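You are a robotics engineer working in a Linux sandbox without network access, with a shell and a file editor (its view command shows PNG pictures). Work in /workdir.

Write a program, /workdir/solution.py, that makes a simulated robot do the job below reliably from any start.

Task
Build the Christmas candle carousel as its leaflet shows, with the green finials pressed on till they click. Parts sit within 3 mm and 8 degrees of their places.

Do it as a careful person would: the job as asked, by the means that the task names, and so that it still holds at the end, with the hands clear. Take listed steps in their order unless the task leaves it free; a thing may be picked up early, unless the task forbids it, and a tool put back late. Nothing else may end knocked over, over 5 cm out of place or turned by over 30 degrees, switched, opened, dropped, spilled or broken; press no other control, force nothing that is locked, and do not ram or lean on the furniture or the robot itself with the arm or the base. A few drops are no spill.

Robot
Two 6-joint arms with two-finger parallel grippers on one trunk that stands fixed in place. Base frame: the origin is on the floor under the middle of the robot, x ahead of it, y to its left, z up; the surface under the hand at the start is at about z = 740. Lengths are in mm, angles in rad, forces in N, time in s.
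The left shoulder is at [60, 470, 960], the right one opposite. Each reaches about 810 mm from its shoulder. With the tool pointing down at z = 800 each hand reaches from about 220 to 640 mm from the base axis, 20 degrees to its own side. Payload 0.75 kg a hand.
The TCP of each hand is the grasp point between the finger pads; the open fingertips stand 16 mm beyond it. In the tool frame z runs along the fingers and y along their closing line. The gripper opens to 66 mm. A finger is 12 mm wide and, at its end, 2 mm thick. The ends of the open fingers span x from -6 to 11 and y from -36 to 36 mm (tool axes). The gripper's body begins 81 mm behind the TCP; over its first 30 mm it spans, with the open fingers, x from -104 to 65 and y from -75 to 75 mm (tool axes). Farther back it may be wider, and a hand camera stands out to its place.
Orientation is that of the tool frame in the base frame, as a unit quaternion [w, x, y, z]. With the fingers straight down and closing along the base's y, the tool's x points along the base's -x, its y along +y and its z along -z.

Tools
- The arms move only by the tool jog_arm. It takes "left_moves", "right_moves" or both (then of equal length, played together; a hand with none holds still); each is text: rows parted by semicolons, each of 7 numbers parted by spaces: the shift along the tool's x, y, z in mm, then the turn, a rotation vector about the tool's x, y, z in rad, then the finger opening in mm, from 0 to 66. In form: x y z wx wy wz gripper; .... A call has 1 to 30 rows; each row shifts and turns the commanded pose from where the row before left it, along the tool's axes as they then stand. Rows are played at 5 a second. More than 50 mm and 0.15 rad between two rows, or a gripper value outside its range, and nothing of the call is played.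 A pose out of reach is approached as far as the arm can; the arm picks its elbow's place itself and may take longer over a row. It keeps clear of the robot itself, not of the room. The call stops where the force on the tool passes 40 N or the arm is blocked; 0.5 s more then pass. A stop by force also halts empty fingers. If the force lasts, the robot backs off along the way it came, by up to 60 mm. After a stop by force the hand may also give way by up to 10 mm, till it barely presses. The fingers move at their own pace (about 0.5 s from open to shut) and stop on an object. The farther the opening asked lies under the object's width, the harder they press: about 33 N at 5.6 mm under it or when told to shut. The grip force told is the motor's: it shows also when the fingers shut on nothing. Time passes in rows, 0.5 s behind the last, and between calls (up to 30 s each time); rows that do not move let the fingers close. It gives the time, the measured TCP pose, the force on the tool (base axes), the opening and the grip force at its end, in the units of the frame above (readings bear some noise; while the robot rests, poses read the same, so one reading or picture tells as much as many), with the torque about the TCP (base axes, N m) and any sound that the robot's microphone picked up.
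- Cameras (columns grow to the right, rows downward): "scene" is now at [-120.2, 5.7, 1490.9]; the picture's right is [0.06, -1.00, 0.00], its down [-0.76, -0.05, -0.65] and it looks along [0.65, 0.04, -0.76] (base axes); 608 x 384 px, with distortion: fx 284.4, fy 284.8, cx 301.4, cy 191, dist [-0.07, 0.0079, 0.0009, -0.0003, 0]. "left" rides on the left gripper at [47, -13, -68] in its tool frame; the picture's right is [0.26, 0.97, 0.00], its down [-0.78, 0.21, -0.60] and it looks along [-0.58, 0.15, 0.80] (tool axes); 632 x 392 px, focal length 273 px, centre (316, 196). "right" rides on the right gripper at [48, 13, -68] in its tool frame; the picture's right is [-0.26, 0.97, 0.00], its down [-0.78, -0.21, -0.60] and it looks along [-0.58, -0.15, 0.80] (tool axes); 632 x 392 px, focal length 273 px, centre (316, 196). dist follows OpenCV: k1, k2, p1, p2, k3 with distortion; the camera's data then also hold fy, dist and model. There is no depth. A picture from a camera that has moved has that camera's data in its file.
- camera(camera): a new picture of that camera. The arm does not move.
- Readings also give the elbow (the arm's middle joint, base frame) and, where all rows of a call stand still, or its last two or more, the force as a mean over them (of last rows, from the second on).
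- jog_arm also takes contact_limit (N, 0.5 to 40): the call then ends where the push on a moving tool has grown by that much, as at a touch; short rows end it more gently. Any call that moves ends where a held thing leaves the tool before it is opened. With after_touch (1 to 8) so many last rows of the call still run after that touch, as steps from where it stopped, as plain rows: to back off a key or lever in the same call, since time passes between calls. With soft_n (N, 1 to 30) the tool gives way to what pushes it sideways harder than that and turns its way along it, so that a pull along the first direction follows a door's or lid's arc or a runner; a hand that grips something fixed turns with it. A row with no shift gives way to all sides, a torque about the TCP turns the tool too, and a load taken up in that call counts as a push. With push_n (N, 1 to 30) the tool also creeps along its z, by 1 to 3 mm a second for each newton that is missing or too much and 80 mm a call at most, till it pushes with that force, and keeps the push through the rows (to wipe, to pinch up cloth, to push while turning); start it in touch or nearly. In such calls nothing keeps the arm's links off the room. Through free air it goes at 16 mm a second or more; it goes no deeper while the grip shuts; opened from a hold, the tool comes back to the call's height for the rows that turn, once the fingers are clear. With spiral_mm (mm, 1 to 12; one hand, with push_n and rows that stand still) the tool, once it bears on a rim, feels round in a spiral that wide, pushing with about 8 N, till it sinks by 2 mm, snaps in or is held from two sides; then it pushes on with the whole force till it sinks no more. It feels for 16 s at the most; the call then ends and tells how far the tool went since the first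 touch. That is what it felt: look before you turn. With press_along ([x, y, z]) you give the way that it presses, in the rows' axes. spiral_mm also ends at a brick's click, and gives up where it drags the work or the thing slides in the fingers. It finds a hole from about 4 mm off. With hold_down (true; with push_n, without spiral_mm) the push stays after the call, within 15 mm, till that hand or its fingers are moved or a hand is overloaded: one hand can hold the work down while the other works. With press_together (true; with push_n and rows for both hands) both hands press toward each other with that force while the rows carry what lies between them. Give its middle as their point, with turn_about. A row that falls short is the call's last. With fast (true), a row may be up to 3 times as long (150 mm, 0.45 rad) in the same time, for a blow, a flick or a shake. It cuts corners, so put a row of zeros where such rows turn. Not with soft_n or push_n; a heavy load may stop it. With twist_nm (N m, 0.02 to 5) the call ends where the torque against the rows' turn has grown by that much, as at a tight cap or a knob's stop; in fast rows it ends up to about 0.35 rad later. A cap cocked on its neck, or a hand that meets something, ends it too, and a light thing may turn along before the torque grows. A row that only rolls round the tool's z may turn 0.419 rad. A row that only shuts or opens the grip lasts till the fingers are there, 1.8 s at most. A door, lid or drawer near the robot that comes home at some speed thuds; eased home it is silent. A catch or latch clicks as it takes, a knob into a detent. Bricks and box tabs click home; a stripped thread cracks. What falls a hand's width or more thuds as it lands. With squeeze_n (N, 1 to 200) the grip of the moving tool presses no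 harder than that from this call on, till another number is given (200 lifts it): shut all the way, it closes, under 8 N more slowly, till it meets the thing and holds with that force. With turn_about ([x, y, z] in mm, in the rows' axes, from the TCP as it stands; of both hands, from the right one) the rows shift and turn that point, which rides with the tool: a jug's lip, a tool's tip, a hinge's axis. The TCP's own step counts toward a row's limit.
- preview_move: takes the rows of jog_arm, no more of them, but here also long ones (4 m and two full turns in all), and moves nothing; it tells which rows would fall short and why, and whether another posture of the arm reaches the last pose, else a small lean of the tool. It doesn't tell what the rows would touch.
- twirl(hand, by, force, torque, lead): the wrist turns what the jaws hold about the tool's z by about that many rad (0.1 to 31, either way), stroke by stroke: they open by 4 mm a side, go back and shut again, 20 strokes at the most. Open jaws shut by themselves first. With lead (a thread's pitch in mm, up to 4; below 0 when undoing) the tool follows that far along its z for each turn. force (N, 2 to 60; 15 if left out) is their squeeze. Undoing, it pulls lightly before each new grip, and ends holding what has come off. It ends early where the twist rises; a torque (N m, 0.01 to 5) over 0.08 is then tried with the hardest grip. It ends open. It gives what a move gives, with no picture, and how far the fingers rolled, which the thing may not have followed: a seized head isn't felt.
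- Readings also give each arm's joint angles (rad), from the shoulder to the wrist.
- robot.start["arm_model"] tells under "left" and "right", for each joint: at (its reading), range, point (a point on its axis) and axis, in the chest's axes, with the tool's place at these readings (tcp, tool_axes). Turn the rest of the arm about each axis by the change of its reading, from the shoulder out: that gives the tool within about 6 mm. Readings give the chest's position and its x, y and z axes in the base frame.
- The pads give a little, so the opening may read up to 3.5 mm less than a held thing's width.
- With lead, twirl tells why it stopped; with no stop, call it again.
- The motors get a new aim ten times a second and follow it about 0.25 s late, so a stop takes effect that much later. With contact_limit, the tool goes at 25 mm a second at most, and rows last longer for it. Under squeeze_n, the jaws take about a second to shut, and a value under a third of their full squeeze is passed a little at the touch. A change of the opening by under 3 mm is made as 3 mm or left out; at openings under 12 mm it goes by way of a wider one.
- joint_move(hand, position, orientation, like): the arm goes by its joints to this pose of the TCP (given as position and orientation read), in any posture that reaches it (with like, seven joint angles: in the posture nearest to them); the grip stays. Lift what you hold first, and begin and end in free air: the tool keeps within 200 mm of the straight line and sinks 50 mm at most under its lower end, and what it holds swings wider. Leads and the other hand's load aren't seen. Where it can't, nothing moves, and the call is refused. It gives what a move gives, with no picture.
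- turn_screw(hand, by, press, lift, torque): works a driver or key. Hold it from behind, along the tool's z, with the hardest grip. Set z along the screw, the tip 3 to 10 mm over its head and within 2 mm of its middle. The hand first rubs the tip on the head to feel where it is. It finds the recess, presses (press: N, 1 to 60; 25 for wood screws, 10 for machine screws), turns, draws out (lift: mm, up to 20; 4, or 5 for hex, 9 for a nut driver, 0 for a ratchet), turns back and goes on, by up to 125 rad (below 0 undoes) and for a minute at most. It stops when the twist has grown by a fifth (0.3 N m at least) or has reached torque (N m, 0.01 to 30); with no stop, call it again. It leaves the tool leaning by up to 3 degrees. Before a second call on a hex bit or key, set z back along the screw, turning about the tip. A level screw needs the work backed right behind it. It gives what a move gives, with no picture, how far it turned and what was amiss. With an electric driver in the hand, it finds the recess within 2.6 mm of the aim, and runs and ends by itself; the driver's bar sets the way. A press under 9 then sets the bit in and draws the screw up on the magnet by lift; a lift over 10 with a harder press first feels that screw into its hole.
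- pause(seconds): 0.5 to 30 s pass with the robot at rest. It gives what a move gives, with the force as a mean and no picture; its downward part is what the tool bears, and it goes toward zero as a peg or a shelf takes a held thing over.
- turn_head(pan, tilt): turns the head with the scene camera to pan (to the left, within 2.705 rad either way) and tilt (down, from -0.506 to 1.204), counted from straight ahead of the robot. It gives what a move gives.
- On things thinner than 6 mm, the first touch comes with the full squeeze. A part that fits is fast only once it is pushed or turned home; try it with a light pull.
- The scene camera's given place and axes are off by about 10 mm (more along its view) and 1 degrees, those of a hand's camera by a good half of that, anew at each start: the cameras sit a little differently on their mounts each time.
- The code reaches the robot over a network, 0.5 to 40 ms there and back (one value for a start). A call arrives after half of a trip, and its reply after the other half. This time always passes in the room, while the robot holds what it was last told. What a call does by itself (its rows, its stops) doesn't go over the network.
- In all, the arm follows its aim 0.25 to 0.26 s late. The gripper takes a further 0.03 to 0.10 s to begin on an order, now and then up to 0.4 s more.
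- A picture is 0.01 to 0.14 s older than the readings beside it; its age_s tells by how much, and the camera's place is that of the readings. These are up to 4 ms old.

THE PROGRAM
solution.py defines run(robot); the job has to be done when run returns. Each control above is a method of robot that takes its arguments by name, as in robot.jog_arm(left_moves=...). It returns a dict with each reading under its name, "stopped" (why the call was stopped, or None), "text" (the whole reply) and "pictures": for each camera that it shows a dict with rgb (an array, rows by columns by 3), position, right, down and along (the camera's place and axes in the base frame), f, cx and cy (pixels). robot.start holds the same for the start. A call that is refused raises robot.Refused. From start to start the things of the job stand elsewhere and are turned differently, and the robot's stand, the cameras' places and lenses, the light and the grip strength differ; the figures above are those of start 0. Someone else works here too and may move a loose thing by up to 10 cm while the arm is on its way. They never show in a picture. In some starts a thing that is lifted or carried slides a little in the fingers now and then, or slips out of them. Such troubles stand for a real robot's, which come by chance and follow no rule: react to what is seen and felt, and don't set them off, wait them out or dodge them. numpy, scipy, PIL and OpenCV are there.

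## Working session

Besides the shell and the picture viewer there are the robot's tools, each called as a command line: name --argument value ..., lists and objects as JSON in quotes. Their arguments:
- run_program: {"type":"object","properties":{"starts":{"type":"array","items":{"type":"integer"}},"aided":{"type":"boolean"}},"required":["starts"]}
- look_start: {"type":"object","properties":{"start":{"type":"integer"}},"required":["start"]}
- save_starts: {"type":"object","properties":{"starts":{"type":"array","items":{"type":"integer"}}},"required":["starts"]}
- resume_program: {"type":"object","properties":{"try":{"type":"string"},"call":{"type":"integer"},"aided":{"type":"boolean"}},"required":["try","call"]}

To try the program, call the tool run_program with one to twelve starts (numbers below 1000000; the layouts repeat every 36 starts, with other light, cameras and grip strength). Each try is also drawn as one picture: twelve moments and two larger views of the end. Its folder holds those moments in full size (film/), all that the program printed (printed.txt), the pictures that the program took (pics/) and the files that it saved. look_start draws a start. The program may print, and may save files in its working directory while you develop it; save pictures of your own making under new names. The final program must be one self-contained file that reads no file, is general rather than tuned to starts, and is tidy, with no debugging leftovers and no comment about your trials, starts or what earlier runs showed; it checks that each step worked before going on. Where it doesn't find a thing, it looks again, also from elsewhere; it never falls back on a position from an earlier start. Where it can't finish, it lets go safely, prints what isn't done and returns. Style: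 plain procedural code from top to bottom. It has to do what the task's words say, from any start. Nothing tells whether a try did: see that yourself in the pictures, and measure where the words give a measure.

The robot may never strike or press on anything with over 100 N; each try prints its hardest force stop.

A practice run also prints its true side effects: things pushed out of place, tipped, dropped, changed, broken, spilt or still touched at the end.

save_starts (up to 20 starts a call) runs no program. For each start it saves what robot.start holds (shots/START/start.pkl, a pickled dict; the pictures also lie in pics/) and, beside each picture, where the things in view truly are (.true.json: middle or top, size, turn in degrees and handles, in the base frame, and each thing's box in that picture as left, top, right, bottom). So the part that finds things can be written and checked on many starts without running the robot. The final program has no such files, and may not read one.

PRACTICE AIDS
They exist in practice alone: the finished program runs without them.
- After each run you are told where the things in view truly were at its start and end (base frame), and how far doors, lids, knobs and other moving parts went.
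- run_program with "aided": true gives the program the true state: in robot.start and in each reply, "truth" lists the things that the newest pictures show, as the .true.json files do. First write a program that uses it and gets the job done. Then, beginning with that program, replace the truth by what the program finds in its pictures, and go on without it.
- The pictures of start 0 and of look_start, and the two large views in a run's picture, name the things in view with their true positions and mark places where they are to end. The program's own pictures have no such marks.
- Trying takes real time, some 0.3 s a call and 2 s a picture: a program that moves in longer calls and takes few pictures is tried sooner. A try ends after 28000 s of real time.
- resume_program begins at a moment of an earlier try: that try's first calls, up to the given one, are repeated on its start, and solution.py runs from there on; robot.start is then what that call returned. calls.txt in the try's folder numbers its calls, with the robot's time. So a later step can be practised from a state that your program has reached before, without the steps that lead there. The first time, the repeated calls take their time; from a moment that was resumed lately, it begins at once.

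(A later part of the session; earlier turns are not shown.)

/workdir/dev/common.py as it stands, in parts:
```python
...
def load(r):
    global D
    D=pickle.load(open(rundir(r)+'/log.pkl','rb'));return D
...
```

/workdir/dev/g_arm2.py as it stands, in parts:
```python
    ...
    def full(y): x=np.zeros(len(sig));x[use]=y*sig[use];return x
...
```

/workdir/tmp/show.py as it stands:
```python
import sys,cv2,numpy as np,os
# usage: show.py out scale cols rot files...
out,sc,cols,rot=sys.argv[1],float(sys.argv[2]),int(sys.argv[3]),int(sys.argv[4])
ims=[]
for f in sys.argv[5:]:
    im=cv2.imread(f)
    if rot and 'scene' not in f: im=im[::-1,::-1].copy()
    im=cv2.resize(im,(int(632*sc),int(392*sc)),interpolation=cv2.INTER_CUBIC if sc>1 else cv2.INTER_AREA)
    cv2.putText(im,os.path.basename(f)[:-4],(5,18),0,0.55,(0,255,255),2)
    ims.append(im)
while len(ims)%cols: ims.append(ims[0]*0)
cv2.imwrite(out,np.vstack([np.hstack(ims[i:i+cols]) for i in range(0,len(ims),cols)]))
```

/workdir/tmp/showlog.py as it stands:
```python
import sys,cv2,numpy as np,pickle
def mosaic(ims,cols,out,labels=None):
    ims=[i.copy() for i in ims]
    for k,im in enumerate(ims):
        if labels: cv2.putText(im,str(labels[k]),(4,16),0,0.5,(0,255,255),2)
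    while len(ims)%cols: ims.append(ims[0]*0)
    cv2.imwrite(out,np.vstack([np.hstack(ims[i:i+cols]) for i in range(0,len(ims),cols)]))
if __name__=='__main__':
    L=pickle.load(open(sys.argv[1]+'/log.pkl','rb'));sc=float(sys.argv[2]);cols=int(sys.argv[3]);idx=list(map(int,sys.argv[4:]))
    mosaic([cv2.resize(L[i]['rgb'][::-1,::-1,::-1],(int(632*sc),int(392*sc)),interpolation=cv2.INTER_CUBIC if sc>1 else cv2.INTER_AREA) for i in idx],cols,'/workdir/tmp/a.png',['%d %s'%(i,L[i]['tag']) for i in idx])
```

```bash
cd /workdir && cat src/e_clear.py src/f_move.py src/g_look.py
```

```text
# ---------------------------------------------------------------- keeping clear of things

def hand_balls():
    """Balls (x, y, z, radius) that fill the shut hand, and for each the side of the finger that it is on."""
    balls = []
    for z, count in ((15.1, 4), (13, 4), (10, 3), (6, 3), (1, 3), (-5, 3), (-13, 3), (-23, 3), (-35, 3), (-52, 3)):
        radius = min(0.8 + 0.24 * (FINGERTIP - z), 13)
        half = min(4.8 + 0.33 * (FINGERTIP - z), 26) - 0.8 * radius
        balls += [(PAD_X + x, side * radius, z, radius, side)
                  for x in np.linspace(-half, half, count) for side in (-1, 1)]
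    balls += [(x, y, -85, 16, 0) for x, y in grid((-16, 14), np.linspace(-62, 62, 7))]
    balls += [(-6, 0, -120, 33, 0), (-6, 0, -145, 33, 0), (-55, 0, -116, 27, 0), (-82, 0, -116, 29, 0),
              (57, 0, -82, 27, 0), (0, 0, -170, 42, 0), (0, 0, -200, 45, 0)]
    return np.array(balls)[:, :4], np.array(balls)[:, 4]


HAND_BALLS, FINGER_SIDES = hand_balls()


def balls_of(shape):
    """Balls that roughly fill a part."""
    balls = []
    for x, y, half_x, half_y, radius, bottom, top in shape['bulk']:
        if radius > 20:
            balls += [(*place, (bottom + top) / 2, 9) for place in ring(radius - 8, 20)]
        elif radius > 0:
            inset = min(radius, (top - bottom) / 2)
            balls += [(x, y, z, radius) for z in np.linspace(bottom + inset, top - inset, int((top - bottom) / 11) + 1)]
    return np.array(balls)


def arm_balls(arm, q, width, load=None):
    """Middles and radii of balls that fill hand, forearm and load, and how unsure the place of each is."""
    local = HAND_BALLS + np.outer(FINGER_SIDES, [0, width / 2, 0, 0])
    doubt = np.clip(1 + (FINGERTIP - local[:, 2]) / 45, 1, 4)
    if load is not None:
        balls = balls_of(load['shape'])
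        local = np.r_[local, np.c_[apply(load['T'], balls[:, :3]), balls[:, 3]]]
        doubt = np.r_[doubt, np.ones(len(balls))]
    forearm = apply(links(arm, q + arm['offsets'])[1], grid([0], [0], [0, 70, 130, 190, 245]))
    return (np.concatenate([apply(tool_at(arm, q), local[:, :3]), forearm], -2),
            np.r_[local[:, 3], [42] * 5], np.r_[doubt, [4] * 5])


def distances(points, things, beyond=np.inf):
    """Distances from points to the bulk of the things; those past beyond are not worked out."""
    flat = points.reshape(-1, 3).astype(np.float32)
    nearest = np.broadcast_to(beyond, points.shape[:-1]).astype(np.float32).ravel()
    squares = (flat ** 2).sum(1)
    for thing in things:
        T, shape = world(thing).astype(np.float32), thing['shape']
        middle = apply(T, shape['middle']).astype(np.float32)
        near = np.nonzero(squares - flat @ (2 * middle) + middle @ middle < (nearest + float(shape['reach'])) ** 2)[0]
        if len(near):
            px, py, pz = T[:3, :3].T @ (flat[near] - T[:3, 3]).T
            least = nearest[near]
            for x, y, half_x, half_y, radius, bottom, top in shape['bulk'].tolist():
                dx, dy = np.maximum(np.abs(px - x) - half_x, 0), np.maximum(np.abs(py - y) - half_y, 0)
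                out, up = np.sqrt(dx * dx + dy * dy) - radius, np.maximum(bottom - pz, pz - top)
                least = np.minimum(least, np.sqrt(np.maximum(out, 0) ** 2 + np.maximum(up, 0) ** 2))
            nearest[near] = least
    return nearest.reshape(points.shape[:-1])


def room(arm, q, width, things, load=None, enough=8.0):
    """The least gap between the arm at q and the things, in mm at the fingertips; other parts need more."""
    middles, radii, doubt = arm_balls(arm, q, width, load)
    return ((distances(middles, things, radii + enough * doubt) - radii) / doubt).min(-1)


HAND_BULK = make_shape(bulk=[(PAD_X, 0, 8, 40, 4, -10, 16), (0, 0, 20, 55, 6, -70, -10), (0, 0, 25, 70, 6, -100, -70),
                             (-17, 0, 82, 22, 6, -138, -62), (0, 0, 0, 0, 45, -245, -100)])
FOREARM_BULK = make_shape(bulk=[(0, 0, 0, 0, 48, -45, 345)])


def arm_bulk(arm, q):
    return [node(tool_at(arm, q), HAND_BULK), node(links(arm, q)[1], FOREARM_BULK)]


def resting(*but):
    """The things that are in no hand, but for those given."""
    left_out = [arm['held'] for arm in ARMS] + list(but)
    return [thing for thing in THINGS if not any(thing is other for other in left_out)]


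def obstacles(*but):
    return resting(*but) + SURROUNDINGS
# ---------------------------------------------------------------- moving the arms

def hear(reply):
    """Notes the readings of a reply."""
    for arm in ARMS:
        name, mirror = arm['name'], -arm['side']
        q = np.array(reply[name + '_joint angles'])[[0, 1, 3, 4, 5, 6]] * [mirror, 1, 1, mirror, 1, mirror]
        arm.update(q=q, width=reply[name + '_gripper_width'], force=np.array(reply[name + '_contact_force']))
    return reply


def joint_move(arm, command):
    """Sends the joints to a command; tells whether they went."""
    T, mirror = links(arm, command)[3], -arm['side']
    try:
        reply = hear(arm['robot'].joint_move(
            hand=arm['name'], position=T[:3, 3].tolist(),
            orientation=np.roll(Rotation.from_matrix(T[:3, :3]).as_quat(), 1).tolist(),
            like=np.insert(command * [mirror, 1, 1, mirror, 1, mirror], 2, 0).tolist()))
    except arm['robot'].Refused as refusal:
        dbg('REFUSED', arm['name'], refusal, command)
        return False
    dbg(reply['stopped'] and ('JM STOPPED', reply['stopped']))
    arm['command'] = None if reply['stopped'] or np.abs(arm['q'] - command).max() > 0.15 else command
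    return arm['command'] is not None


def jog(arm, rows, **options):
    text = ';'.join(' '.join('%.5f' % value for value in (*row, arm['opening'])) for row in rows)
    reply = hear(arm['robot'].jog_arm(**{arm['name'] + '_moves': text}, **options))
    if reply['stopped'] or 'out of reach' in reply['text'] or 'push_n' in options:
        dbg('JOG', arm['name'], reply['stopped'], reply['text'][:300])
        arm['command'] = None
    return reply


def grip(arm, opening):
    arm['opening'] = float(opening)
    return jog(arm, np.zeros((2, 6)))


def follow(arm, path, **options):
    """Leads the joints through the readings on a path, allowing for sag and friction. Returns the last reply."""
    if arm['command'] is None and not joint_move(arm, arm['q'] + play_of(arm, arm['q'])[0]):
        arm['command'] = arm['q']
    commands, last = [arm['command']], arm['q']
    for q in path:
        sag, friction = play_of(arm, q)
        taut = np.clip(commands[-1] - last - sag, -friction, friction)
        moved = np.clip((q - last) / 0.0002, -1, 1)
        commands.append(q + sag + moved * friction + (1 - np.abs(moved)) * taut)
        last = q
    poses = links(arm, commands)[3]
    rows = []
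    for start, end in zip(poses, poses[1:]):
        step = between(start, end)
        count = int(max(length(step[:3]) / 49, length(step[3:]) / 0.148)) + 1
        rows += [between(twist(step * k / count), twist(step * (k + 1) / count)) for k in range(count)]
    arm['command'] = commands[-1]
    for first in range(0, len(rows), 30):
        reply = jog(arm, rows[first:first + 30], **options)
        if arm['command'] is None:
            break
    return reply


def glide(arm, T, pace=8.0, **options):
    """Moves the tool straight to T, by so many mm a row."""
    start = tool_at(arm, arm['q'])
    step = between(start, T)
    count = int(max(length(step[:3]), 150 * length(step[3:])) / pace) + 2
    shares = np.arange(1, count + 1) / count
    poses = np.array([start @ twist(step * share) for share in 1.5 * shares - 0.5 * shares ** 2])
    path = joints_for(arm, poses, wrist_bent(arm, arm['q']))
    if np.abs(np.diff(np.r_[[arm['q']], path], axis=0)).max() > 0.6:
        raise Trouble('the wrist cannot follow')
    return follow(arm, path, **options)


def route(arm, goal):
    """Joint angles to pass on a free way to the goal: straight if possible, else with the arm raised."""
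    things = obstacles() + arm_bulk(other_arm(arm), other_arm(arm)['q'])
    start, raising = arm['q'], np.array([0, -1, 0.25, 0, 0, 0])
    best, best_room = None, 0.0
    wanted = min(10, 0.8 * room(arm, np.array([start, goal]), arm['width'], things, arm['held'], 14).min())
    for first, second in sorted(grid(*[(0, 0.15, 0.35, 0.6)] * 2).tolist(), key=sum):
        stops = [start] + [np.clip(q + by * raising, LOWEST + 0.1, HIGHEST - 0.1)
                           for q, by in ((start, first), (goal, second)) if by] + [goal]
        passed = np.concatenate([np.linspace(a, b, int(np.abs((b - a) * [3, 3, 2, 1, 1, 0.6]).max() / 0.06) + 2)
                                 for a, b in zip(stops, stops[1:])])
        tips = tool_at(arm, passed)[:, :3, 3]
        away = np.minimum(length(tips - tips[0]), length(tips - tips[-1]))
        least = (room(arm, passed, arm['width'], things, arm['held'], 14) / np.clip(away / 6, max(wanted, 1), 12)).min()
        if least > best_room:
            best, best_room = stops[1:], least
        if least >= 1:
            break
    dbg(best_room < 1 and ('route room', arm['name'], best_room, wanted))
    return best if best_room > 0.45 else None


def travel(arm, goal):
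    """Moves the arm through free air to these joint readings."""
    stops = route(arm, goal)
    if stops is None:
        raise Trouble('no free way for the %s arm' % arm['name'])
    for q in stops:
        sag, friction = play_of(arm, q)
        if not joint_move(arm, q + sag + np.sign(q - arm['q']) * friction):
            raise Trouble('the %s arm did not get there' % arm['name'])


def parking(arm):
    return np.array([0.0, -0.75, 2.0, 0.0, 1.6, 0.0])


def park(arm):
    if np.abs(arm['q'] - parking(arm)).max() > 0.1:
        travel(arm, parking(arm))
# ---------------------------------------------------------------- looking

def table_tint(view):
    """The camera's colour cast, from the grey table."""
    pixels = project(view, apply(inverse(world(view)), grid(range(260, 660, 10), range(-420, 420, 10), [TABLE_TOP])))
    colours = lookup(view['smooth'], pixels[in_sight(view, pixels)][None])[0]
    colours = colours[colours[:, 1] > 0.5 * np.percentile(colours[:, 1], 90)]
    colours = colours / colours.mean(1, keepdims=True)
    return np.median(colours[colours[:, 2] >= np.percentile(colours[:, 2], 92) - 0.06], 0)


def look_from_head(robot):
    picture = robot.camera(camera='scene')['pictures']['scene']
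    lens = np.array([[picture['f'], 0, picture['cx']], [0, picture.get('fy', picture['f']), picture['cy']], [0, 0, 1]])
    ideal = lens.copy()
    ideal[1, 1] = picture['f']
    T = shift(picture['position'])
    T[:3, :3] = Rotation.from_matrix(np.c_[picture['right'], picture['down'], picture['along']]).as_matrix()
    rgb = cv2.undistort(picture['rgb'], lens, np.array(picture.get('dist', np.zeros(5))), None, ideal)
    optics = picture['f'], (picture['cx'] - 0.5, picture['cy'] - 0.5), T
    rgb = rgb / table_tint(make_view(rgb, *optics))
    view = make_view(rgb, *optics)
    dbg_view(view, rgb, None)
    return view


def look(arm, masked=True):
    """A picture of the hand's camera. Its parent is the tool, on which a held thing then hangs too."""
    picture = arm['robot'].camera(camera=arm['name'])['pictures'][arm['name']]
    tool = node(tool_at(arm, arm['q']), finger_shape(arm['width']))
    rgb = picture['rgb'] / arm['tint']
    view = make_view(rgb, picture['f'], (picture['cx'] - 0.5, picture['cy'] - 0.5), arm['mount'], tool)
    if arm['held'] is not None:
        arm['held']['parent'] = tool
    if masked:
        view['free'] &= ~covered_by(view, [tool], 3)
    dbg_view(view, rgb, arm)
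    return view


def viewpoint(arm, target, ranges, slope, azimuth=None, others=None, ignored=(), sights=None):
    """Joint readings from which the hand's camera sees the target from one of the ranges, looking down by about this
    slope and, if given, along about one of these azimuths. It keeps clear of the others, by default the other arm."""
    others = arm_bulk(other_arm(arm), other_arm(arm)['q']) if others is None else others
    eye = arm['mount'][:3, 3]
    ray = unit(np.array([0, 0, 55]) - eye)
    spin, tilt, distance = grid(around(24), np.arange(-0.35, 0.95, 0.17), ranges).T
    poses = shift(target) @ rz(spin) @ ry(-tilt) @ POINTING_DOWN @ shift(-eye - np.outer(distance, ray))
    poses, distance = np.r_[poses, poses], np.r_[distance, distance]
    q = joints_for(arm, poses, np.repeat([1, -1], len(spin)))
    gaze = poses[:, :3, :3] @ ray
    cost = (strain(arm, q, steering=False) + 4 * (np.arcsin(-gaze[:, 2]) - slope) ** 2
            + np.abs(distance - ranges[0]) / 80 + 0.1 * np.abs(q - arm['q']).sum(1))
    if azimuth is not None:
        cost += 2 * (wrap(heading(gaze)[:, None] - np.ravel(azimuth)) ** 2).min(1)
    few = np.argsort(cost)[:min(150, np.isfinite(cost).sum())]
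    if len(few):
        gap = room(arm, q[few], 66, obstacles() + others, arm['held'], 12)
        cost = cost[few] + np.where(gap < 7, np.inf, 0.15 * (12 - gap))
        for aim in [target] if sights is None else sights:
            line = aim + np.linspace(0.08, 0.9, 32)[:, None, None] * (apply(poses[few], eye) - aim)
            cost += 0.5 * (6 - distances(line, obstacles(*ignored) + others[2:], 6).min(0))
        if np.isfinite(cost.min()):
            return q[few[cost.argmin()]]
    raise Trouble('the %s hand has no view of the place' % arm['name'])


def look_at(arm, target, ranges, slope, azimuth=None, ignored=()):
    travel(arm, viewpoint(arm, np.asarray(target, float), ranges, slope, azimuth, ignored=ignored))
    grip(arm, 66)
    return look(arm)
```

```bash
cd /workdir && cat src/h_find.py src/i_calibrate.py src/z_main.py build.py dev/hooks.py dev/common.py
```

```text
# ---------------------------------------------------------------- finding things

def upright(height, turns=1, period=np.pi):
    return rise(height) @ rz(around(turns, period))


def lying(height, tilt, turns):
    return rz(around(turns)) @ rise(height) @ ry(np.radians(tilt))


# For each kind: how many there are, its main colour, the height of that colour's middle, and the ways it may rest.
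KINDS = dict(
    base=dict(count=1, colour=WOOD, heart=17, stances=upright(0, 8, np.pi / 2)),
    board=dict(count=1, colour=WOOD, heart=18, stances=upright(0, 30)),
    rack=dict(count=1, colour=WOOD, heart=18, stances=upright(0, 15, np.pi / 2)),
    cross=dict(count=1, colour=RED, heart=11, stances=upright(0, 12, np.pi / 2)),
    rotor=dict(count=1, colour=RED, heart=18, stances=upright(0, 5, np.pi / 4)),
    platform=dict(count=1, colour=WOOD, heart=40, stances=upright(6.5)),
    candle=dict(count=4, colour=PALE, heart=35, stances=upright(-12)),
    pillar=dict(count=4, colour=WOOD, heart=85, stances=upright(-11)),
    singer=dict(count=3, colour=RED, heart=14,
                stances=np.r_[upright(0), lying(9.5, 91.5, 20), lying(8.4, 62, 12), lying(5.6, 36, 8)]),
    finial=dict(count=4, colour=GREEN, heart=10, stances=np.r_[upright(0), lying(9.7, 99, 16), lying(6.5, 50, 6)]))


def every(kind):
    return [thing for thing in THINGS if thing['kind'] == kind]


def the(kind):
    return every(kind)[0]


def make_thing(kind, T):
    return node(T, SHAPES[kind], kind=kind, seat=None)


def heart(thing):
    return apply(world(thing), [0, 0, KINDS[thing['kind']]['heart']])


def loosely(thing, sideways, upward, tilt, spin):
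    """A thing with the spread of its pose, given in the room's axes, as fit wants it."""
    axes = np.kron(np.eye(2), world(thing)[:3, :3])
    return thing, axes.T @ np.diag(np.square([sideways, sideways, upward, tilt, tilt, spin])) @ axes


def backdrop():
    return SURROUNDINGS[:1] + THINGS


def skin_of(view, thing, edges, scene):
    """Points on a thing that the view should show, with their colours."""
    T = inverse(world(view)) @ world(thing)
    pixels = project(view, apply(T, edges['local']))
    rays = sight(view, grid(*np.linspace(pixels.min(0), pixels.max(0), 16)[1:-1].T))
    depth, colour, owner = cast_all(view, scene, rays)
    return apply(inverse(T), rays[owner == 0] * depth[owner == 0, None]), colour[owner == 0]


def likeness(view, thing, scene, shifts):
    """For the thing shifted by each of these: how well its edges and how well its colours agree with the view."""
    scene = [thing] + [other for other in scene if other is not thing]
    edges = edges_of(view, thing, scene, 5.0)
    if len(edges['local']) < 6:
        return np.zeros((2, len(shifts)))
    skin, colours = skin_of(view, thing, edges, scene)
    to_camera = inverse(world(view))
    moved = (shifts @ to_camera[:3, :3].T).astype(np.float32)
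    on_edge, on_skin = (project(view, apply(to_camera @ world(thing), points).astype(np.float32)[:, None] + moved)
                        for points in (edges['local'], skin))
    seen = in_sight(view, on_skin)
    agree = (seen & (value_at(view['colours'], on_skin) >> colours[:, None])).sum(0)
    return np.array([edge_scores(view, edges, on_edge), agree / (0.7 * seen.sum(0) + 0.3 * len(skin) + 1)])


def covered_by(view, things, margin):
    """Which pixels of the view these things cover."""
    height, width = view['free'].shape
    rows, columns = np.arange(1, height, 3), np.arange(1, width, 3)
    owner = cast_all(view, things, sight(view, grid(rows, columns)[:, ::-1]))[2].reshape(len(rows), len(columns))
    covered = cv2.resize((owner >= 0).astype(np.float32), (width, height))
    return cv2.dilate(covered, np.ones((2 * margin + 1,) * 2)) > 0.5


def on_level(view, pixels, height):
    """Where the rays of these pixels meet a level plane."""
    camera = world(view)
    rays = sight(view, pixels) @ camera[:3, :3].T
    return camera[:3, 3] + rays * (height - camera[2, 3]) / np.minimum(rays[:, 2:], -1e-3)


def flat_things():
    return every('base') + every('rack') + every('board')


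def guesses(view, kind, stances, middle=(470, 30), reach=(280, 620), most=60):
    """The poses in which the view is most like showing a thing of this kind."""
    about = KINDS[kind]
    known = resting() if about['count'] == 1 else resting(*flat_things())
    view = dict(view, free=view['free'] & ~covered_by(view, resting(*flat_things()), 1))
    mask = (view['colours'] >> about['colour']) & view['free']
    mask = cv2.morphologyEx(cv2.morphologyEx(mask, cv2.MORPH_OPEN, np.ones((3, 3))), cv2.MORPH_CLOSE, np.ones((13, 13)))
    pixels = np.argwhere(mask[::2, ::2])[:, ::-1] * 2
    tile = pixels // 60 @ [1, 100]
    found = []
    for floor in (TABLE_TOP, TABLE_TOP + BOARD):
        places = on_level(view, pixels, floor + np.median(apply(stances, [0, 0, about['heart']])[:, 2]))
        inside = (np.abs(places[:, :2] - middle) < reach).all(1)
        for number in np.unique(tile[inside]):
            here = inside & (tile == number)
            raised = distances(places[here] * [1, 1, 0] + [0, 0, TABLE_TOP + 12], flat_things()) < 1
            if not (raised == (floor > TABLE_TOP)).any():
                continue
            for stance in stances:
                to_heart = apply(stance, [0, 0, about['heart']])
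                feet = on_level(view, pixels[here], floor + to_heart[2]) - to_heart
                thing = make_thing(kind, shift(feet.mean(0)) @ stance)
                edges, colours = likeness(view, thing, SURROUNDINGS[:1] + flat_things(), feet - feet.mean(0))
                score = edges * colours ** 2
                found.append((score.max(), shift(feet[score.argmax()]) @ stance))
    return sorted(found, key=lambda guess: -guess[0])[:most]


def seek(view, thing, sideways, upward=0, spins=(0,)):
    """The pose near a thing's own at which the view is most like showing it."""
    T = world(thing)
    step = max(2 * length(T[:3, 3] - world(view)[:3, 3]) / view['f'], sideways / 14)
    across = np.arange(-sideways, sideways + step / 2, step)
    shifts = grid(across, across, np.linspace(-upward, upward, 2 * int(upward / step / 2) + 1))
    best, best_score = T, 0
    for spin in spins:
        trial = node(shift(T[:3, 3]) @ rz(spin) @ shift(-T[:3, 3]) @ T, thing['shape'])
        edges, colours = likeness(view, trial, [other for other in backdrop() if other is not thing], shifts)
        score = edges * colours ** 2 * (1 - 0.1 * (length(shifts) / sideways) ** 2)
        if score.max() > best_score:
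            best, best_score = shift(shifts[score.argmax()]) @ trial['T'], score.max()
    return best


def support(views, thing):
    """How well, from 0 to 1, the views bear out that the thing is where it is thought to be."""
    scene = [thing] + [other for other in backdrop() if other is not thing]
    total, weights = 0.0, 0.2
    for view in views:
        edges = edges_of(view, thing, scene)
        if len(edges['local']):
            pixels = project(view, apply(inverse(world(view)) @ world(thing), edges['local']))
            offset, distinct = find_edges(view, edges, pixels, 3)
            hits = np.average(np.minimum(1.5 * distinct, 1) * np.clip(2 - np.abs(offset), 0, 1),
                              weights=np.where(edges['crease'], 0.2, 1))
            weight = min(len(pixels) / 60, 2)
            total += weight * hits * min(1.15 * likeness(view, thing, scene, np.zeros((1, 3)))[1, 0], 1)
            weights += weight
    return total / weights


def best_views(views, thing, count):
    scene = [thing] + [other for other in backdrop() if other is not thing]
    return sorted(views, key=lambda view: -len(edges_of(view, thing, scene, 5.0)['local']))[:count]


def refine(views, thing):
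    """Fits a resting thing to the views."""
    tilt = 0.02 if lean(world(thing)) < 0.2 else 0.15
    fit(views, [thing], [loosely(thing, 6, 1 + 15 * tilt, tilt, 0.3)], backdrop(), (6, 4, 3, 2))


def missing(kind):
    return KINDS[kind]['count'] - len(every(kind))


def spot(view, views, kind, stances, **where):
    """Adds the missing things of a kind that this view shows and all the views bear out."""
    found = []
    for score, T in guesses(view, kind, stances, **where):
        thing = make_thing(kind, T)
        if score > 0.17 and len(found) < 16 and sum(length(heart(thing) - heart(other)) < 20 for _, other in found) < 4:
            refine([view], thing)
            refine(best_views(views, thing, 3), thing)
            found.append((support(best_views(views, thing, 5), thing), thing))
    for score, thing in sorted(found, key=lambda entry: -entry[0]):
        if distances(heart(thing), resting()) > 3:
            dbg('spot', view['id'], kind, heart(thing).round(), np.degrees(lean(thing['T'])).round(), score)
            if score > 0.45 and missing(kind):
                THINGS.append(thing)
# ---------------------------------------------------------------- calibrating the arms

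def find_layout(robot):
    """Finds the base and the boards with the head's camera."""
    SURROUNDINGS[:] = [node(shift([560, 0, TABLE_TOP]), slab(400, 900, -40, 0, PALE)),
                       node(shift([0, 0, TABLE_TOP]), slab(175, 560, 0, 160))]
    SURROUNDINGS.extend(node(shift(arm['shoulder']), slab(60, 60, -80, 45)) for arm in ARMS)
    SURROUNDINGS.append(node(shift([560, 0, TABLE_TOP]), slab(130, 600, 0, 180)))
    for arm in ARMS:
        park(arm)
    for pan, tilt in ((0, 0.85), (0.2, 0.75), (-0.2, 0.95)):
        hear(robot.turn_head(pan=pan, tilt=tilt))
        view = look_from_head(robot)
        THINGS.clear()
        for kind in ('board', 'base', 'rack'):
            unused = dict(view, free=view['free'] & ~covered_by(view, THINGS, 0))
            for score, T in guesses(unused, kind, KINDS[kind]['stances'], most=1):
                if score > 0.2:
                    THINGS.append(make_thing(kind, T))
                    fit([view], THINGS[-1:], [loosely(THINGS[-1], 10, 0.1, 0.001, 0.1)], backdrop(), (3, 3, 2))
        if len(THINGS) == 3:
            return view
    raise Trouble('the base and the boards are not to be seen')


def find_mount(arm):
    """Finds where the camera sits on the hand from how it sees the fingers; tells whether they were clear."""
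    view = look(arm, masked=False)
    tool = view['parent']
    shifts = grid(np.arange(-10, 11, 1.5), np.arange(-10, 11, 1.5), np.arange(-26, 27, 2))
    edges, colours = likeness(view, tool, [], -shifts @ world(view)[:3, :3].T)
    view['T'] = view['T'] @ shift(shifts[np.argmax(edges * colours)])
    fit([view], [tool], [(view, [5, 5, 5, 0.006, 0.006, 0.006])], reaches=(8, 6, 4, 3, 2, 2))
    dbg('mount', arm['name'], between(arm['mount'], view['T']) * [1, 1, 1, 1e3, 1e3, 1e3], tool['share'])
    dbg_draw('fingers', [view], [tool])
    if tool['share'] > 0.3:
        arm.update(mount=view['T'], tint=table_tint(view))
    return tool['share'] > 0.3


def take_fix(arm, view):
    """Notes where the tool stands to the base, as this view shows it."""
    base, tool = the('base'), view['parent']
    unsure = len(arm['fixes']) < 3
    T = seek(view, base, 56, 24, (-0.08, 0, 0.08)) if unsure else seek(view, base, 20, 8)
    tool['T'] = base['T'] @ inverse(T) @ tool['T']
    for reaches in ((12, 10, 8, 6), (6, 4, 3, 2, 2)):
        spread = fit([view], [base], [(tool, [20, 20, 20, 0.08, 0.08, 0.08])], backdrop(), reaches)
    dbg('fix', arm['name'], base['share'], between(tool_at(arm, arm['q']), tool['T']) * [1, 1, 1, 1e3, 1e3, 1e3])
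    dbg_draw('fix', [view], [base])
    if base['share'] > 0.55:
        spread = spread + np.diag(np.square([0.6, 0.6, 0.6, 0.002, 0.002, 0.002]))
        arm['fixes'].append((arm['q'], inverse(base['T']) @ tool['T'], inverse(np.linalg.cholesky(spread))))


def solve_fixes():
    """Finds the joints' offsets and the place of the base that best explain all fixes."""
    base = the('base')
    start = base['T']
    spread = np.r_[np.tile([0.025, 0.012, 0.012, 0.06, 0.04, 0.05, 1, 1, 1.5, 0.006, 0.006, 0.006], 2), 30, 30, 0.1]

    def misses(x):
        values = x * spread
        base['T'] = start @ shift([values[24], values[25], 0]) @ rz(values[26])
        found = [x]
        for arm, own in zip(ARMS, values[:24].reshape(2, 12)):
            arm.update(offsets=own[:6], flange=twist(own[6:]))
            if arm['fixes']:
                q, seen, weight = map(np.array, zip(*arm['fixes']))
                found.append((weight @ between(base['T'] @ seen, tool_at(arm, q))[..., None]).ravel())
        return np.concatenate(found)

    misses(least_squares(misses, np.zeros(27), loss='soft_l1', f_scale=2.5, max_nfev=25).x)


def calibrate(arm):
    """Looks at the base from several sides; returns the views with the joint readings of each."""
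    middle = heart(the('base'))
    outward = heading(middle - arm['shoulder'])
    views, mounted = [], False
    for slope, aside in ((0.9, 0), (0.9, 0.9), (0.9, -0.9), (1.3, 0), (0.6, 0.5), (1.3, 1.4), (1.1, 0.4), (0.7, -0.4)):
        if len(arm['fixes']) < 6:
            travel(arm, viewpoint(arm, middle, (250, 300, 350), slope, outward + arm['side'] * aside))
            grip(arm, 66)
            mounted = mounted or find_mount(arm)
            if mounted:
                views.append((look(arm), arm, arm['q']))
                take_fix(arm, views[-1][0])
                solve_fixes()
    dbg('offsets', arm['name'], arm['offsets'] * 1e3, between(np.eye(4), arm['flange']), the('base')['T'][:3, 3])
    if len(arm['fixes']) < 4:
        raise Trouble('the %s arm could not be calibrated' % arm['name'])
    return views
def run(robot):
    pass
import glob,sys,re,ast
def source(dev,extra=None):
    s='\n\n'.join(open(f).read() for f in sorted(glob.glob('/workdir/src/*.py')))
    if dev: return s+'\n\n'+open('/workdir/dev/hooks.py').read()+('\n'+open(extra).read() if extra else '')+'\nrun=dbg_wrap(run)\n'
    drop=set()
    for n in ast.walk(ast.parse(s)):
        if isinstance(n,ast.Expr) and isinstance(n.value,ast.Call) and getattr(n.value.func,'id','').startswith('dbg'):
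            drop|=set(range(n.lineno,n.end_lineno+1))
    return ''.join(l for i,l in enumerate(s.splitlines(True),1) if i not in drop).replace(' as refusal:',':')
if __name__=='__main__':
    dev=sys.argv[1]=='dev'
    s=source(dev,sys.argv[2] if len(sys.argv)>2 else None);compile(s,'s','exec')
    open('/workdir/solution.py','w').write(s);print(len(s.splitlines()),'lines')
import pickle,traceback,time,os
np.set_printoptions(precision=2,suppress=True,linewidth=220)
DBG=dict(log=[],views=[],draws=[],calls=0,t=0,states=[],moves=[])
def dbg(*a):
    if not a or a[0] is None or a[0] is False or a[0] is np.False_: return
    if len(a)==1 and isinstance(a[0],tuple): a=a[0]
    DBG['log'].append('[c%d v%d] '%(DBG['calls'],len(DBG['views'])-1)+' '.join('%.2f'%x if isinstance(x,(float,np.floating)) else str(x) for x in a))
def dbg_view(view,rgb,arm):
    view['id']=len(DBG['views'])
    DBG['views'].append(dict(jpg=cv2.imencode('.jpg',np.clip(rgb+.5,0,255).astype(np.uint8),[cv2.IMWRITE_JPEG_QUALITY,98,cv2.IMWRITE_JPEG_SAMPLING_FACTOR,cv2.IMWRITE_JPEG_SAMPLING_FACTOR_444])[1],f=view['f'],centre=view['centre'],T=world(view),arm=arm and arm['name'],q=arm and arm['q'],width=arm and arm['width'],mount=arm and arm['mount'],command=arm and arm['command'],call=DBG['calls']))
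def dbg_draw(tag,views,things):
    DBG['draws'].append(dict(tag=tag,views=[(v['id'],world(v)) for v in views],things=[(t.get('kind'),world(t)) for t in things],scene=[(t['kind'],world(t)) for t in THINGS if not any(t is o for o in things)]))
def dbg_state():
    return pickle.dumps(([{k:v for k,v in a.items() if k!='robot'} for a in ARMS],THINGS,SURROUNDINGS))
def dbg_save(tag):
    DBG['states'].append((tag,DBG['calls'],dbg_state()));dbg('SAVE',tag)
class DbgRobot:
    def __init__(s,r): s.r=r;s.start=r.start;s.Refused=r.Refused
    def __getattr__(s,n):
        def f(**k):
            DBG['calls']+=1
            r=getattr(s.r,n)(**k)
            if 'time' in r: DBG['t']=r['time']
            DBG['moves'].append((n,k,{a:b for a,b in r.items() if a!='pictures'}))
            return r
        return f
def dbg_wrap(run):
    def f(robot):
        t0=time.time()
        try: run(DbgRobot(robot))
        except Exception: dbg(traceback.format_exc());print(traceback.format_exc()[-600:])
        dbg('END calls',DBG['calls'],'robot s',DBG['t'],'real',time.time()-t0,'cpu',time.process_time());print(DBG['log'][-1])
        dbg_save('end')
        open('log.txt','w').write('\n'.join(DBG['log'])+'\n');pickle.dump(DBG,open('log.pkl','wb'))
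    return f
import sys,pickle,glob,os,time,json
sys.path.insert(0,'/workdir/tmp');sys.path.insert(0,'/workdir')
def dbg(*a): pass
dbg_view=dbg_draw=dbg_save=dbg
for f in sorted(glob.glob('/workdir/src/*.py')): exec(compile(open(f).read(),f,'exec'))
np.set_printoptions(precision=2,suppress=True,linewidth=200)
from showlog import mosaic
exec(open('/workdir/dev/draw.py').read())
def truth(s):
    seen={}
    for f in glob.glob(f'/workdir/shots/{s%36}/pics/*.true.json'):
        for t in json.load(open(f))['things']: seen[t['name'],tuple(t['centre'])]=t
    return list(seen.values())
def rundir(r):
    if '_' not in str(r): return sorted(glob.glob(f'/workdir/runs/*_start{r}'))[-1]
    a,b=r.split('_');return glob.glob(f'/workdir/runs/{int(a):03d}_*start{b}')[0]
def load(r):
    global D
    D=pickle.load(open(rundir(r)+'/log.pkl','rb'));return D
def restore(k=-1):
    if isinstance(k,str): k=[i for i,s in enumerate(D['states']) if s[0].startswith(k)][-1]
    a,t,s=pickle.loads(D['states'][k][2]);ARMS[:]=a;THINGS[:]=t;SURROUNDINGS[:]=s
    for t in THINGS: t['shape']=SHAPES[t['kind']]
def getview(i,T=None):
    d=D['views'][i];rgb=cv2.imdecode(d['jpg'],1)
    if d['arm'] is None: v=make_view(rgb,d['f'],d['centre'],d['T'] if T is None else T)
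    else:
        if isinstance(T,str): T=tool_at(ARMS[d['arm']=='right'],d['q'])@d['mount']
        tool=node((d['T'] if T is None else T)@inverse(d['mount']),finger_shape(d['width']))
        v=make_view(rgb,d['f'],d['centre'],d['mount'],tool);v['free']&=~covered_by(v,[tool],3)
    v['rgb']=rgb;v['id']=i;return v
```

```bash
cd /workdir && cat dev/x_small.py dev/x_survey.py dev/t_find.py dev/show.py dev/draw.py; ls runs runs/012_start0 tmp | head -80
```

```text
def run(robot):
    ARMS[:]=[make_arm(robot,'left',1),make_arm(robot,'right',-1)]
    hear(robot.start)
    find_layout(robot)
    b=heart(the('base'))
    SURROUNDINGS[-1]=node(shift([b[0]+150,b[1],TABLE_TOP])@ry(0.2)@shift([100,0,0]),slab(100,900,0,400))
    SURROUNDINGS.append(node(the('rack')['T'],slab(125,130,0,140)))
    SURROUNDINGS.append(node(the('board')['T'],slab(160,150,0,180)))
    arm=ARMS[0];calibrate(arm);rng=np.random.default_rng(1);base=the('base')
    look_at(arm,heart(base),(190,220,250),0.8,-0.2)
    out=[];c0=arm['command'].copy();q0=arm['q'];fr=play_of(arm,q0)[1];c0=q0+play_of(arm,q0)[0];d=np.ones(6)
    for k in range(130):
        c=arm['command'].copy()
        d=np.where(c-c0>fr+.007,-1,np.where(c-c0<-fr-.007,1,d))
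        c+=d*rng.uniform(.0003,.003,6)*[1,2.5,1,1,1,1]
        T=links(arm,[arm['command'],c])[3];arm['command']=c
        jog(arm,[between(*T)]+[np.zeros(6)]*(k>65))
        v=look(arm);tool=v['parent'];fit([v],[base],[(tool,[3,3,3,.01,.01,.01])],backdrop(),(4,3,2,2))
        out.append((c,arm['q'],joints_for(arm,tool['T'],wrist_bent(arm,q0))))
    DBG['small']=out;DBG['play']=play_of(arm,q0)
def run(robot):
    ARMS[:]=[make_arm(robot,'left',1),make_arm(robot,'right',-1)]
    hear(robot.start)
    find_layout(robot)
    b=heart(the('base'))
    SURROUNDINGS[-1]=node(shift([b[0]+150,b[1],TABLE_TOP])@ry(0.2)@shift([100,0,0]),slab(100,900,0,400))
    SURROUNDINGS.append(node(the('rack')['T'],slab(125,130,0,140)))
    SURROUNDINGS.append(node(the('board')['T'],slab(160,150,0,180)))
    for arm,flat in zip(ARMS,('rack','board')):
        calibrate(arm)
        c=heart(the(flat))
        for d,slope,az in (((-60,0),1.4,0),((80,-70),1.4,0),((30,120),1.4,0),((0,0),0.8,0),((110,0),0.9,-1.4),((-140,40),1.4,0))[::1 if flat=='rack' else 3]:
            look_at(arm,c+[*d,0],(230,270,310),slope,az)
        park(arm)
from common import *
def dbg(*a):
    if a[0]=='spot': L.append(a)
def prep(s):
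    load(('10_' if s==1 else '11_')+str(s));restore()
    for a in ARMS: a['fixes']=[(q,rise(1.0)@T,w*1.5) for q,T,w in a['fixes']]
    solve_fixes()
    for name in('left','right'):
        ds=[(i,d) for i,d in enumerate(common.D['views']) if d['arm']==name];g=table_tint(getview(ds[0][0]))
        for i,d in ds: d['jpg']=cv2.imencode('.bmp',np.clip(cv2.imdecode(d['jpg'],1)/g,0,255).astype(np.uint8))[1]
    return [getview(i,'cal') for i in range(1,len(common.D['views'])) if common.D['views'][i]['call']!=common.D['views'][min(i+1,len(common.D['views'])-1)]['call']-1]
import common;common.dbg=dbg
if __name__=='__main__':
  for s in map(int,sys.argv[1:]):
    L=[];V=prep(s);t0=time.time()
    for k in('rack','board'):
        t=the(k);v=best_views(V,t,1)[0];t['T']=seek(v,t,40,0,(-.04,0,.04));fit(best_views(V,t,6),[t],[loosely(t,10,1,.002,.1)],backdrop(),(8,6,4,3))
        print(k,t['T'][:3,3],round(t['share'],2),end=' ')
    print(the('base')['T'][:3,3])
    for kind in list(KINDS)[3:]:
        t1=time.time();order=(V[-2:]+V[-8:-2]) if KINDS[kind]['count']==1 else [V[9]]+V[6:9]+V[10:-8]+V[:6]
        for n,v in enumerate(order):
            if missing(kind): spot(v,V,kind,KINDS[kind]['stances'])
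        tr=[t for t in truth(s) if kind in t['name']];out=[]
        for a in L:
            if a[2]==kind:
                d=min(np.hypot(*(a[3][:2]-t['centre'][:2])) for t in tr)
                out.append('%.2f'%a[5] if d<16 else '[%.2f v%d %d,%d,%d|%d]'%(a[5],a[1],*a[3],a[4]) if a[5]>.25 else '')
        print(s,kind,'MISSING'*missing(kind),' '.join(o for o in out if o),'%.0fs'%(time.time()-t1))
    pickle.dump((ARMS,THINGS,SURROUNDINGS),open(f'/workdir/tmp/world{s}.pkl','wb'))
# show.py run scale cols view ids...   (scale>5: crop round the first thing; suffix r = raw)
from common import *
D=load(sys.argv[1]);sc=float(sys.argv[2]);ims=[];labels=[]
for a in sys.argv[4:]:
    i=int(a.rstrip('r'));dr=[d for d in D['draws'] if any(k==i for k,_ in d['views'])]
    if dr:
        d=dr[-1];v=getview(i,dict(d['views'])[i])
        if d['tag']=='fingers': v['free'][:]=True
        mk=lambda L:[node(T,SHAPES[k] if k else v['parent']['shape']) for k,T in L]
        th=mk(d['things']);box=None;s=sc
        if sc>5:
            c=apply(inverse(world(v))@th[0]['T'],th[0]['shape']['middle']);r=(th[0]['shape']['reach']+15)*v['f']/max(c[2],50);c=project(v,c);s=sc/(2*r);box=(c[0]-r,c[1]-r,2*r+1e-6,2*r+1e-6)
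        ims.append(draw(v,[] if a[-1]=='r' else th,mk(d['scene']),s,box));labels.append(f"{i} {d['tag']}")
    else:
        v=getview(i);ims.append(draw(v,[],[],sc) if sc<5 else draw(v,[],[],sc/392,(120,0,392.001,392.001)));labels.append(str(i))
ims=[cv2.resize(m,ims[0].shape[1::-1]) for m in ims]
mosaic(ims,int(sys.argv[3]),'/workdir/tmp/a.png',labels)
def draw(v,things,scene=(),sc=2,box=None,flip=True):
    rgb=v['rgb'] if 'rgb' in v else np.clip(v['smooth'],0,255).astype(np.uint8)
    scene=list(things)+[o for o in scene if not any(o is t for t in things)]
    PX=[]
    for t in things:
        e=edges_of(v,t,scene,3)
        PX.append((project(v,apply(inverse(world(v))@world(t),e['local'])),e['crease']))
    if isinstance(box,str):
        a=np.concatenate([p for p,_ in PX]+[project(v,apply(inverse(world(v))@world(things[0]),things[0]['shape']['middle']))[None]]);c=(a.min(0)+a.max(0))/2;r=(a.max(0)-a.min(0)).max()/2+12
        x0,y0=c-r;size=(sc,sc);sc=sc/(2*r)
    elif box is not None: x0,y0=box[:2];size=(int(box[2]*sc),int(box[3]*sc))
    else: x0=y0=0;size=(int(rgb.shape[1]*sc),int(rgb.shape[0]*sc))
    im=cv2.warpAffine(rgb[:,:,::-1],np.array([[sc,0,-x0*sc],[0,sc,-y0*sc]],float),size,flags=cv2.INTER_CUBIC)
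    for px,cr in PX:
        for p,c in zip(px,cr): cv2.circle(im,tuple(int(round(k)) for k in (p-[x0,y0])*sc),1,(255,255,0) if c else (255,0,255),-1)
    return im[::-1,::-1].copy() if flip and v['parent'] is not None else im
runs:
002_start1
004_start0
005_start0
006_start0
006_start3
006_start5
007_start0
008_start0
009_start0
010_start1
011_start14
011_start17
011_start2
011_start20
011_start23
011_start30
011_start33
011_start34
012_start0
012_start3

runs/012_start0:
calls.txt
film
film.png
log.pkl
log.txt
pics
printed.txt
solution.py

tmp:
a.png
an1.py
an2.py
head0.py
kin.py
m0.png
m1.png
m2.png
m3.png
m4.png
m5.png
mos.py
mot0.py
o1
o2
show.py
showlog.py
world1.pkl
world14.pkl
world17.pkl
world2.pkl
world20.pkl
world23.pkl
world30.pkl
world33.pkl
world34.pkl
```

View /workdir/start0/pics/000_scene.png

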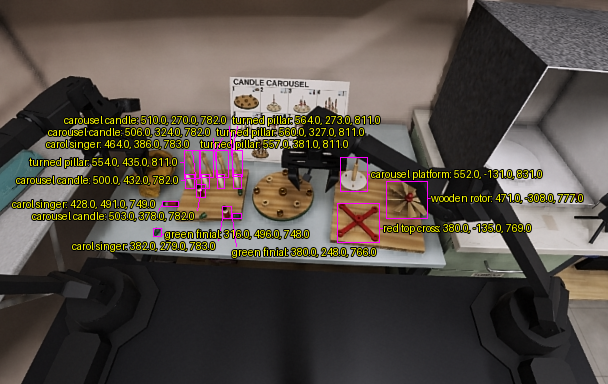

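View /workdir/start0/pics/000_right.png

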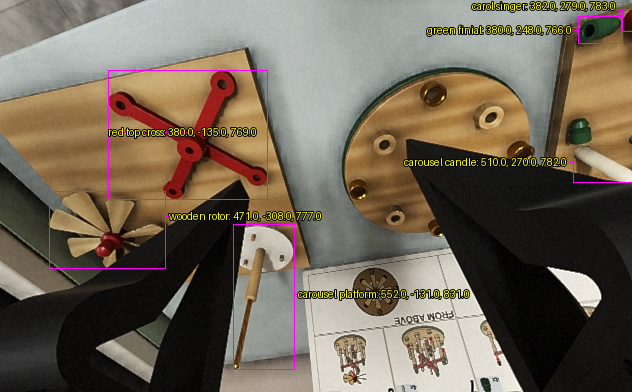

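```bash
cd /workdir && export OMP_NUM_THREADS=1 && python3 -c "import matplotlib; print(matplotlib.__version__)"; cat > dev/g_small.py <<'E'
from common import *
import common
W,H=800,170
rows=[]
for r in ('12_0','12_3'):
    D=load(r);S=D['small'];c,q,t=(np.array(x) for x in zip(*S));sag,fr=D['play']
    print(r,'q',q[0],'sag',sag*1e3,'fr',fr*1e3)
    ims=[]
    for j in range(6):
        im=np.full((H,W,3),255,np.uint8);m=q[:,j].mean();k=H/2/max(np.abs(c[:,j]-sag[j]-m).max(),1e-3)
        for y,col in ((c[:,j]-sag[j]-m,(255,0,0)),(q[:,j]-m,(0,160,0)),(t[:,j]-t[:,j].mean(),(0,0,255))):
            cv2.polylines(im,[np.c_[np.arange(len(y))*6,H/2-y*k].astype(np.int32)],False,col,1,cv2.LINE_AA)
        cv2.putText(im,'j%d +-%.1f'%(j+1,H/2/k*1e3),(2,12),0,.4,(0,0,0));ims.append(im)
    rows.append(np.vstack(ims))
cv2.imwrite('/workdir/tmp/a.png',np.hstack(rows))
E
python3 dev/g_small.py
```

```text
12_0 q [-0.75  0.59  1.11  0.01  1.39 -0.28] sag [  0.   -26.91  -5.02   0.06  -0.5    0.  ] fr [ 2.3 21.7  4.6  2.1  3.9  1.2]
12_3 q [-0.9   0.71  0.94  0.06  1.34 -0.36] sag [  0.   -28.68  -5.15   0.5   -0.91   0.  ] fr [ 2.3 22.6  4.6  2.1  3.9  1.2]Traceback (most recent call last):
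  File "<string>", line 1, in <module>
    import matplotlib; print(matplotlib.__version__)
    ^^^^^^^^^^^^^^^^^
ModuleNotFoundError: No module named 'matplotlib'
```

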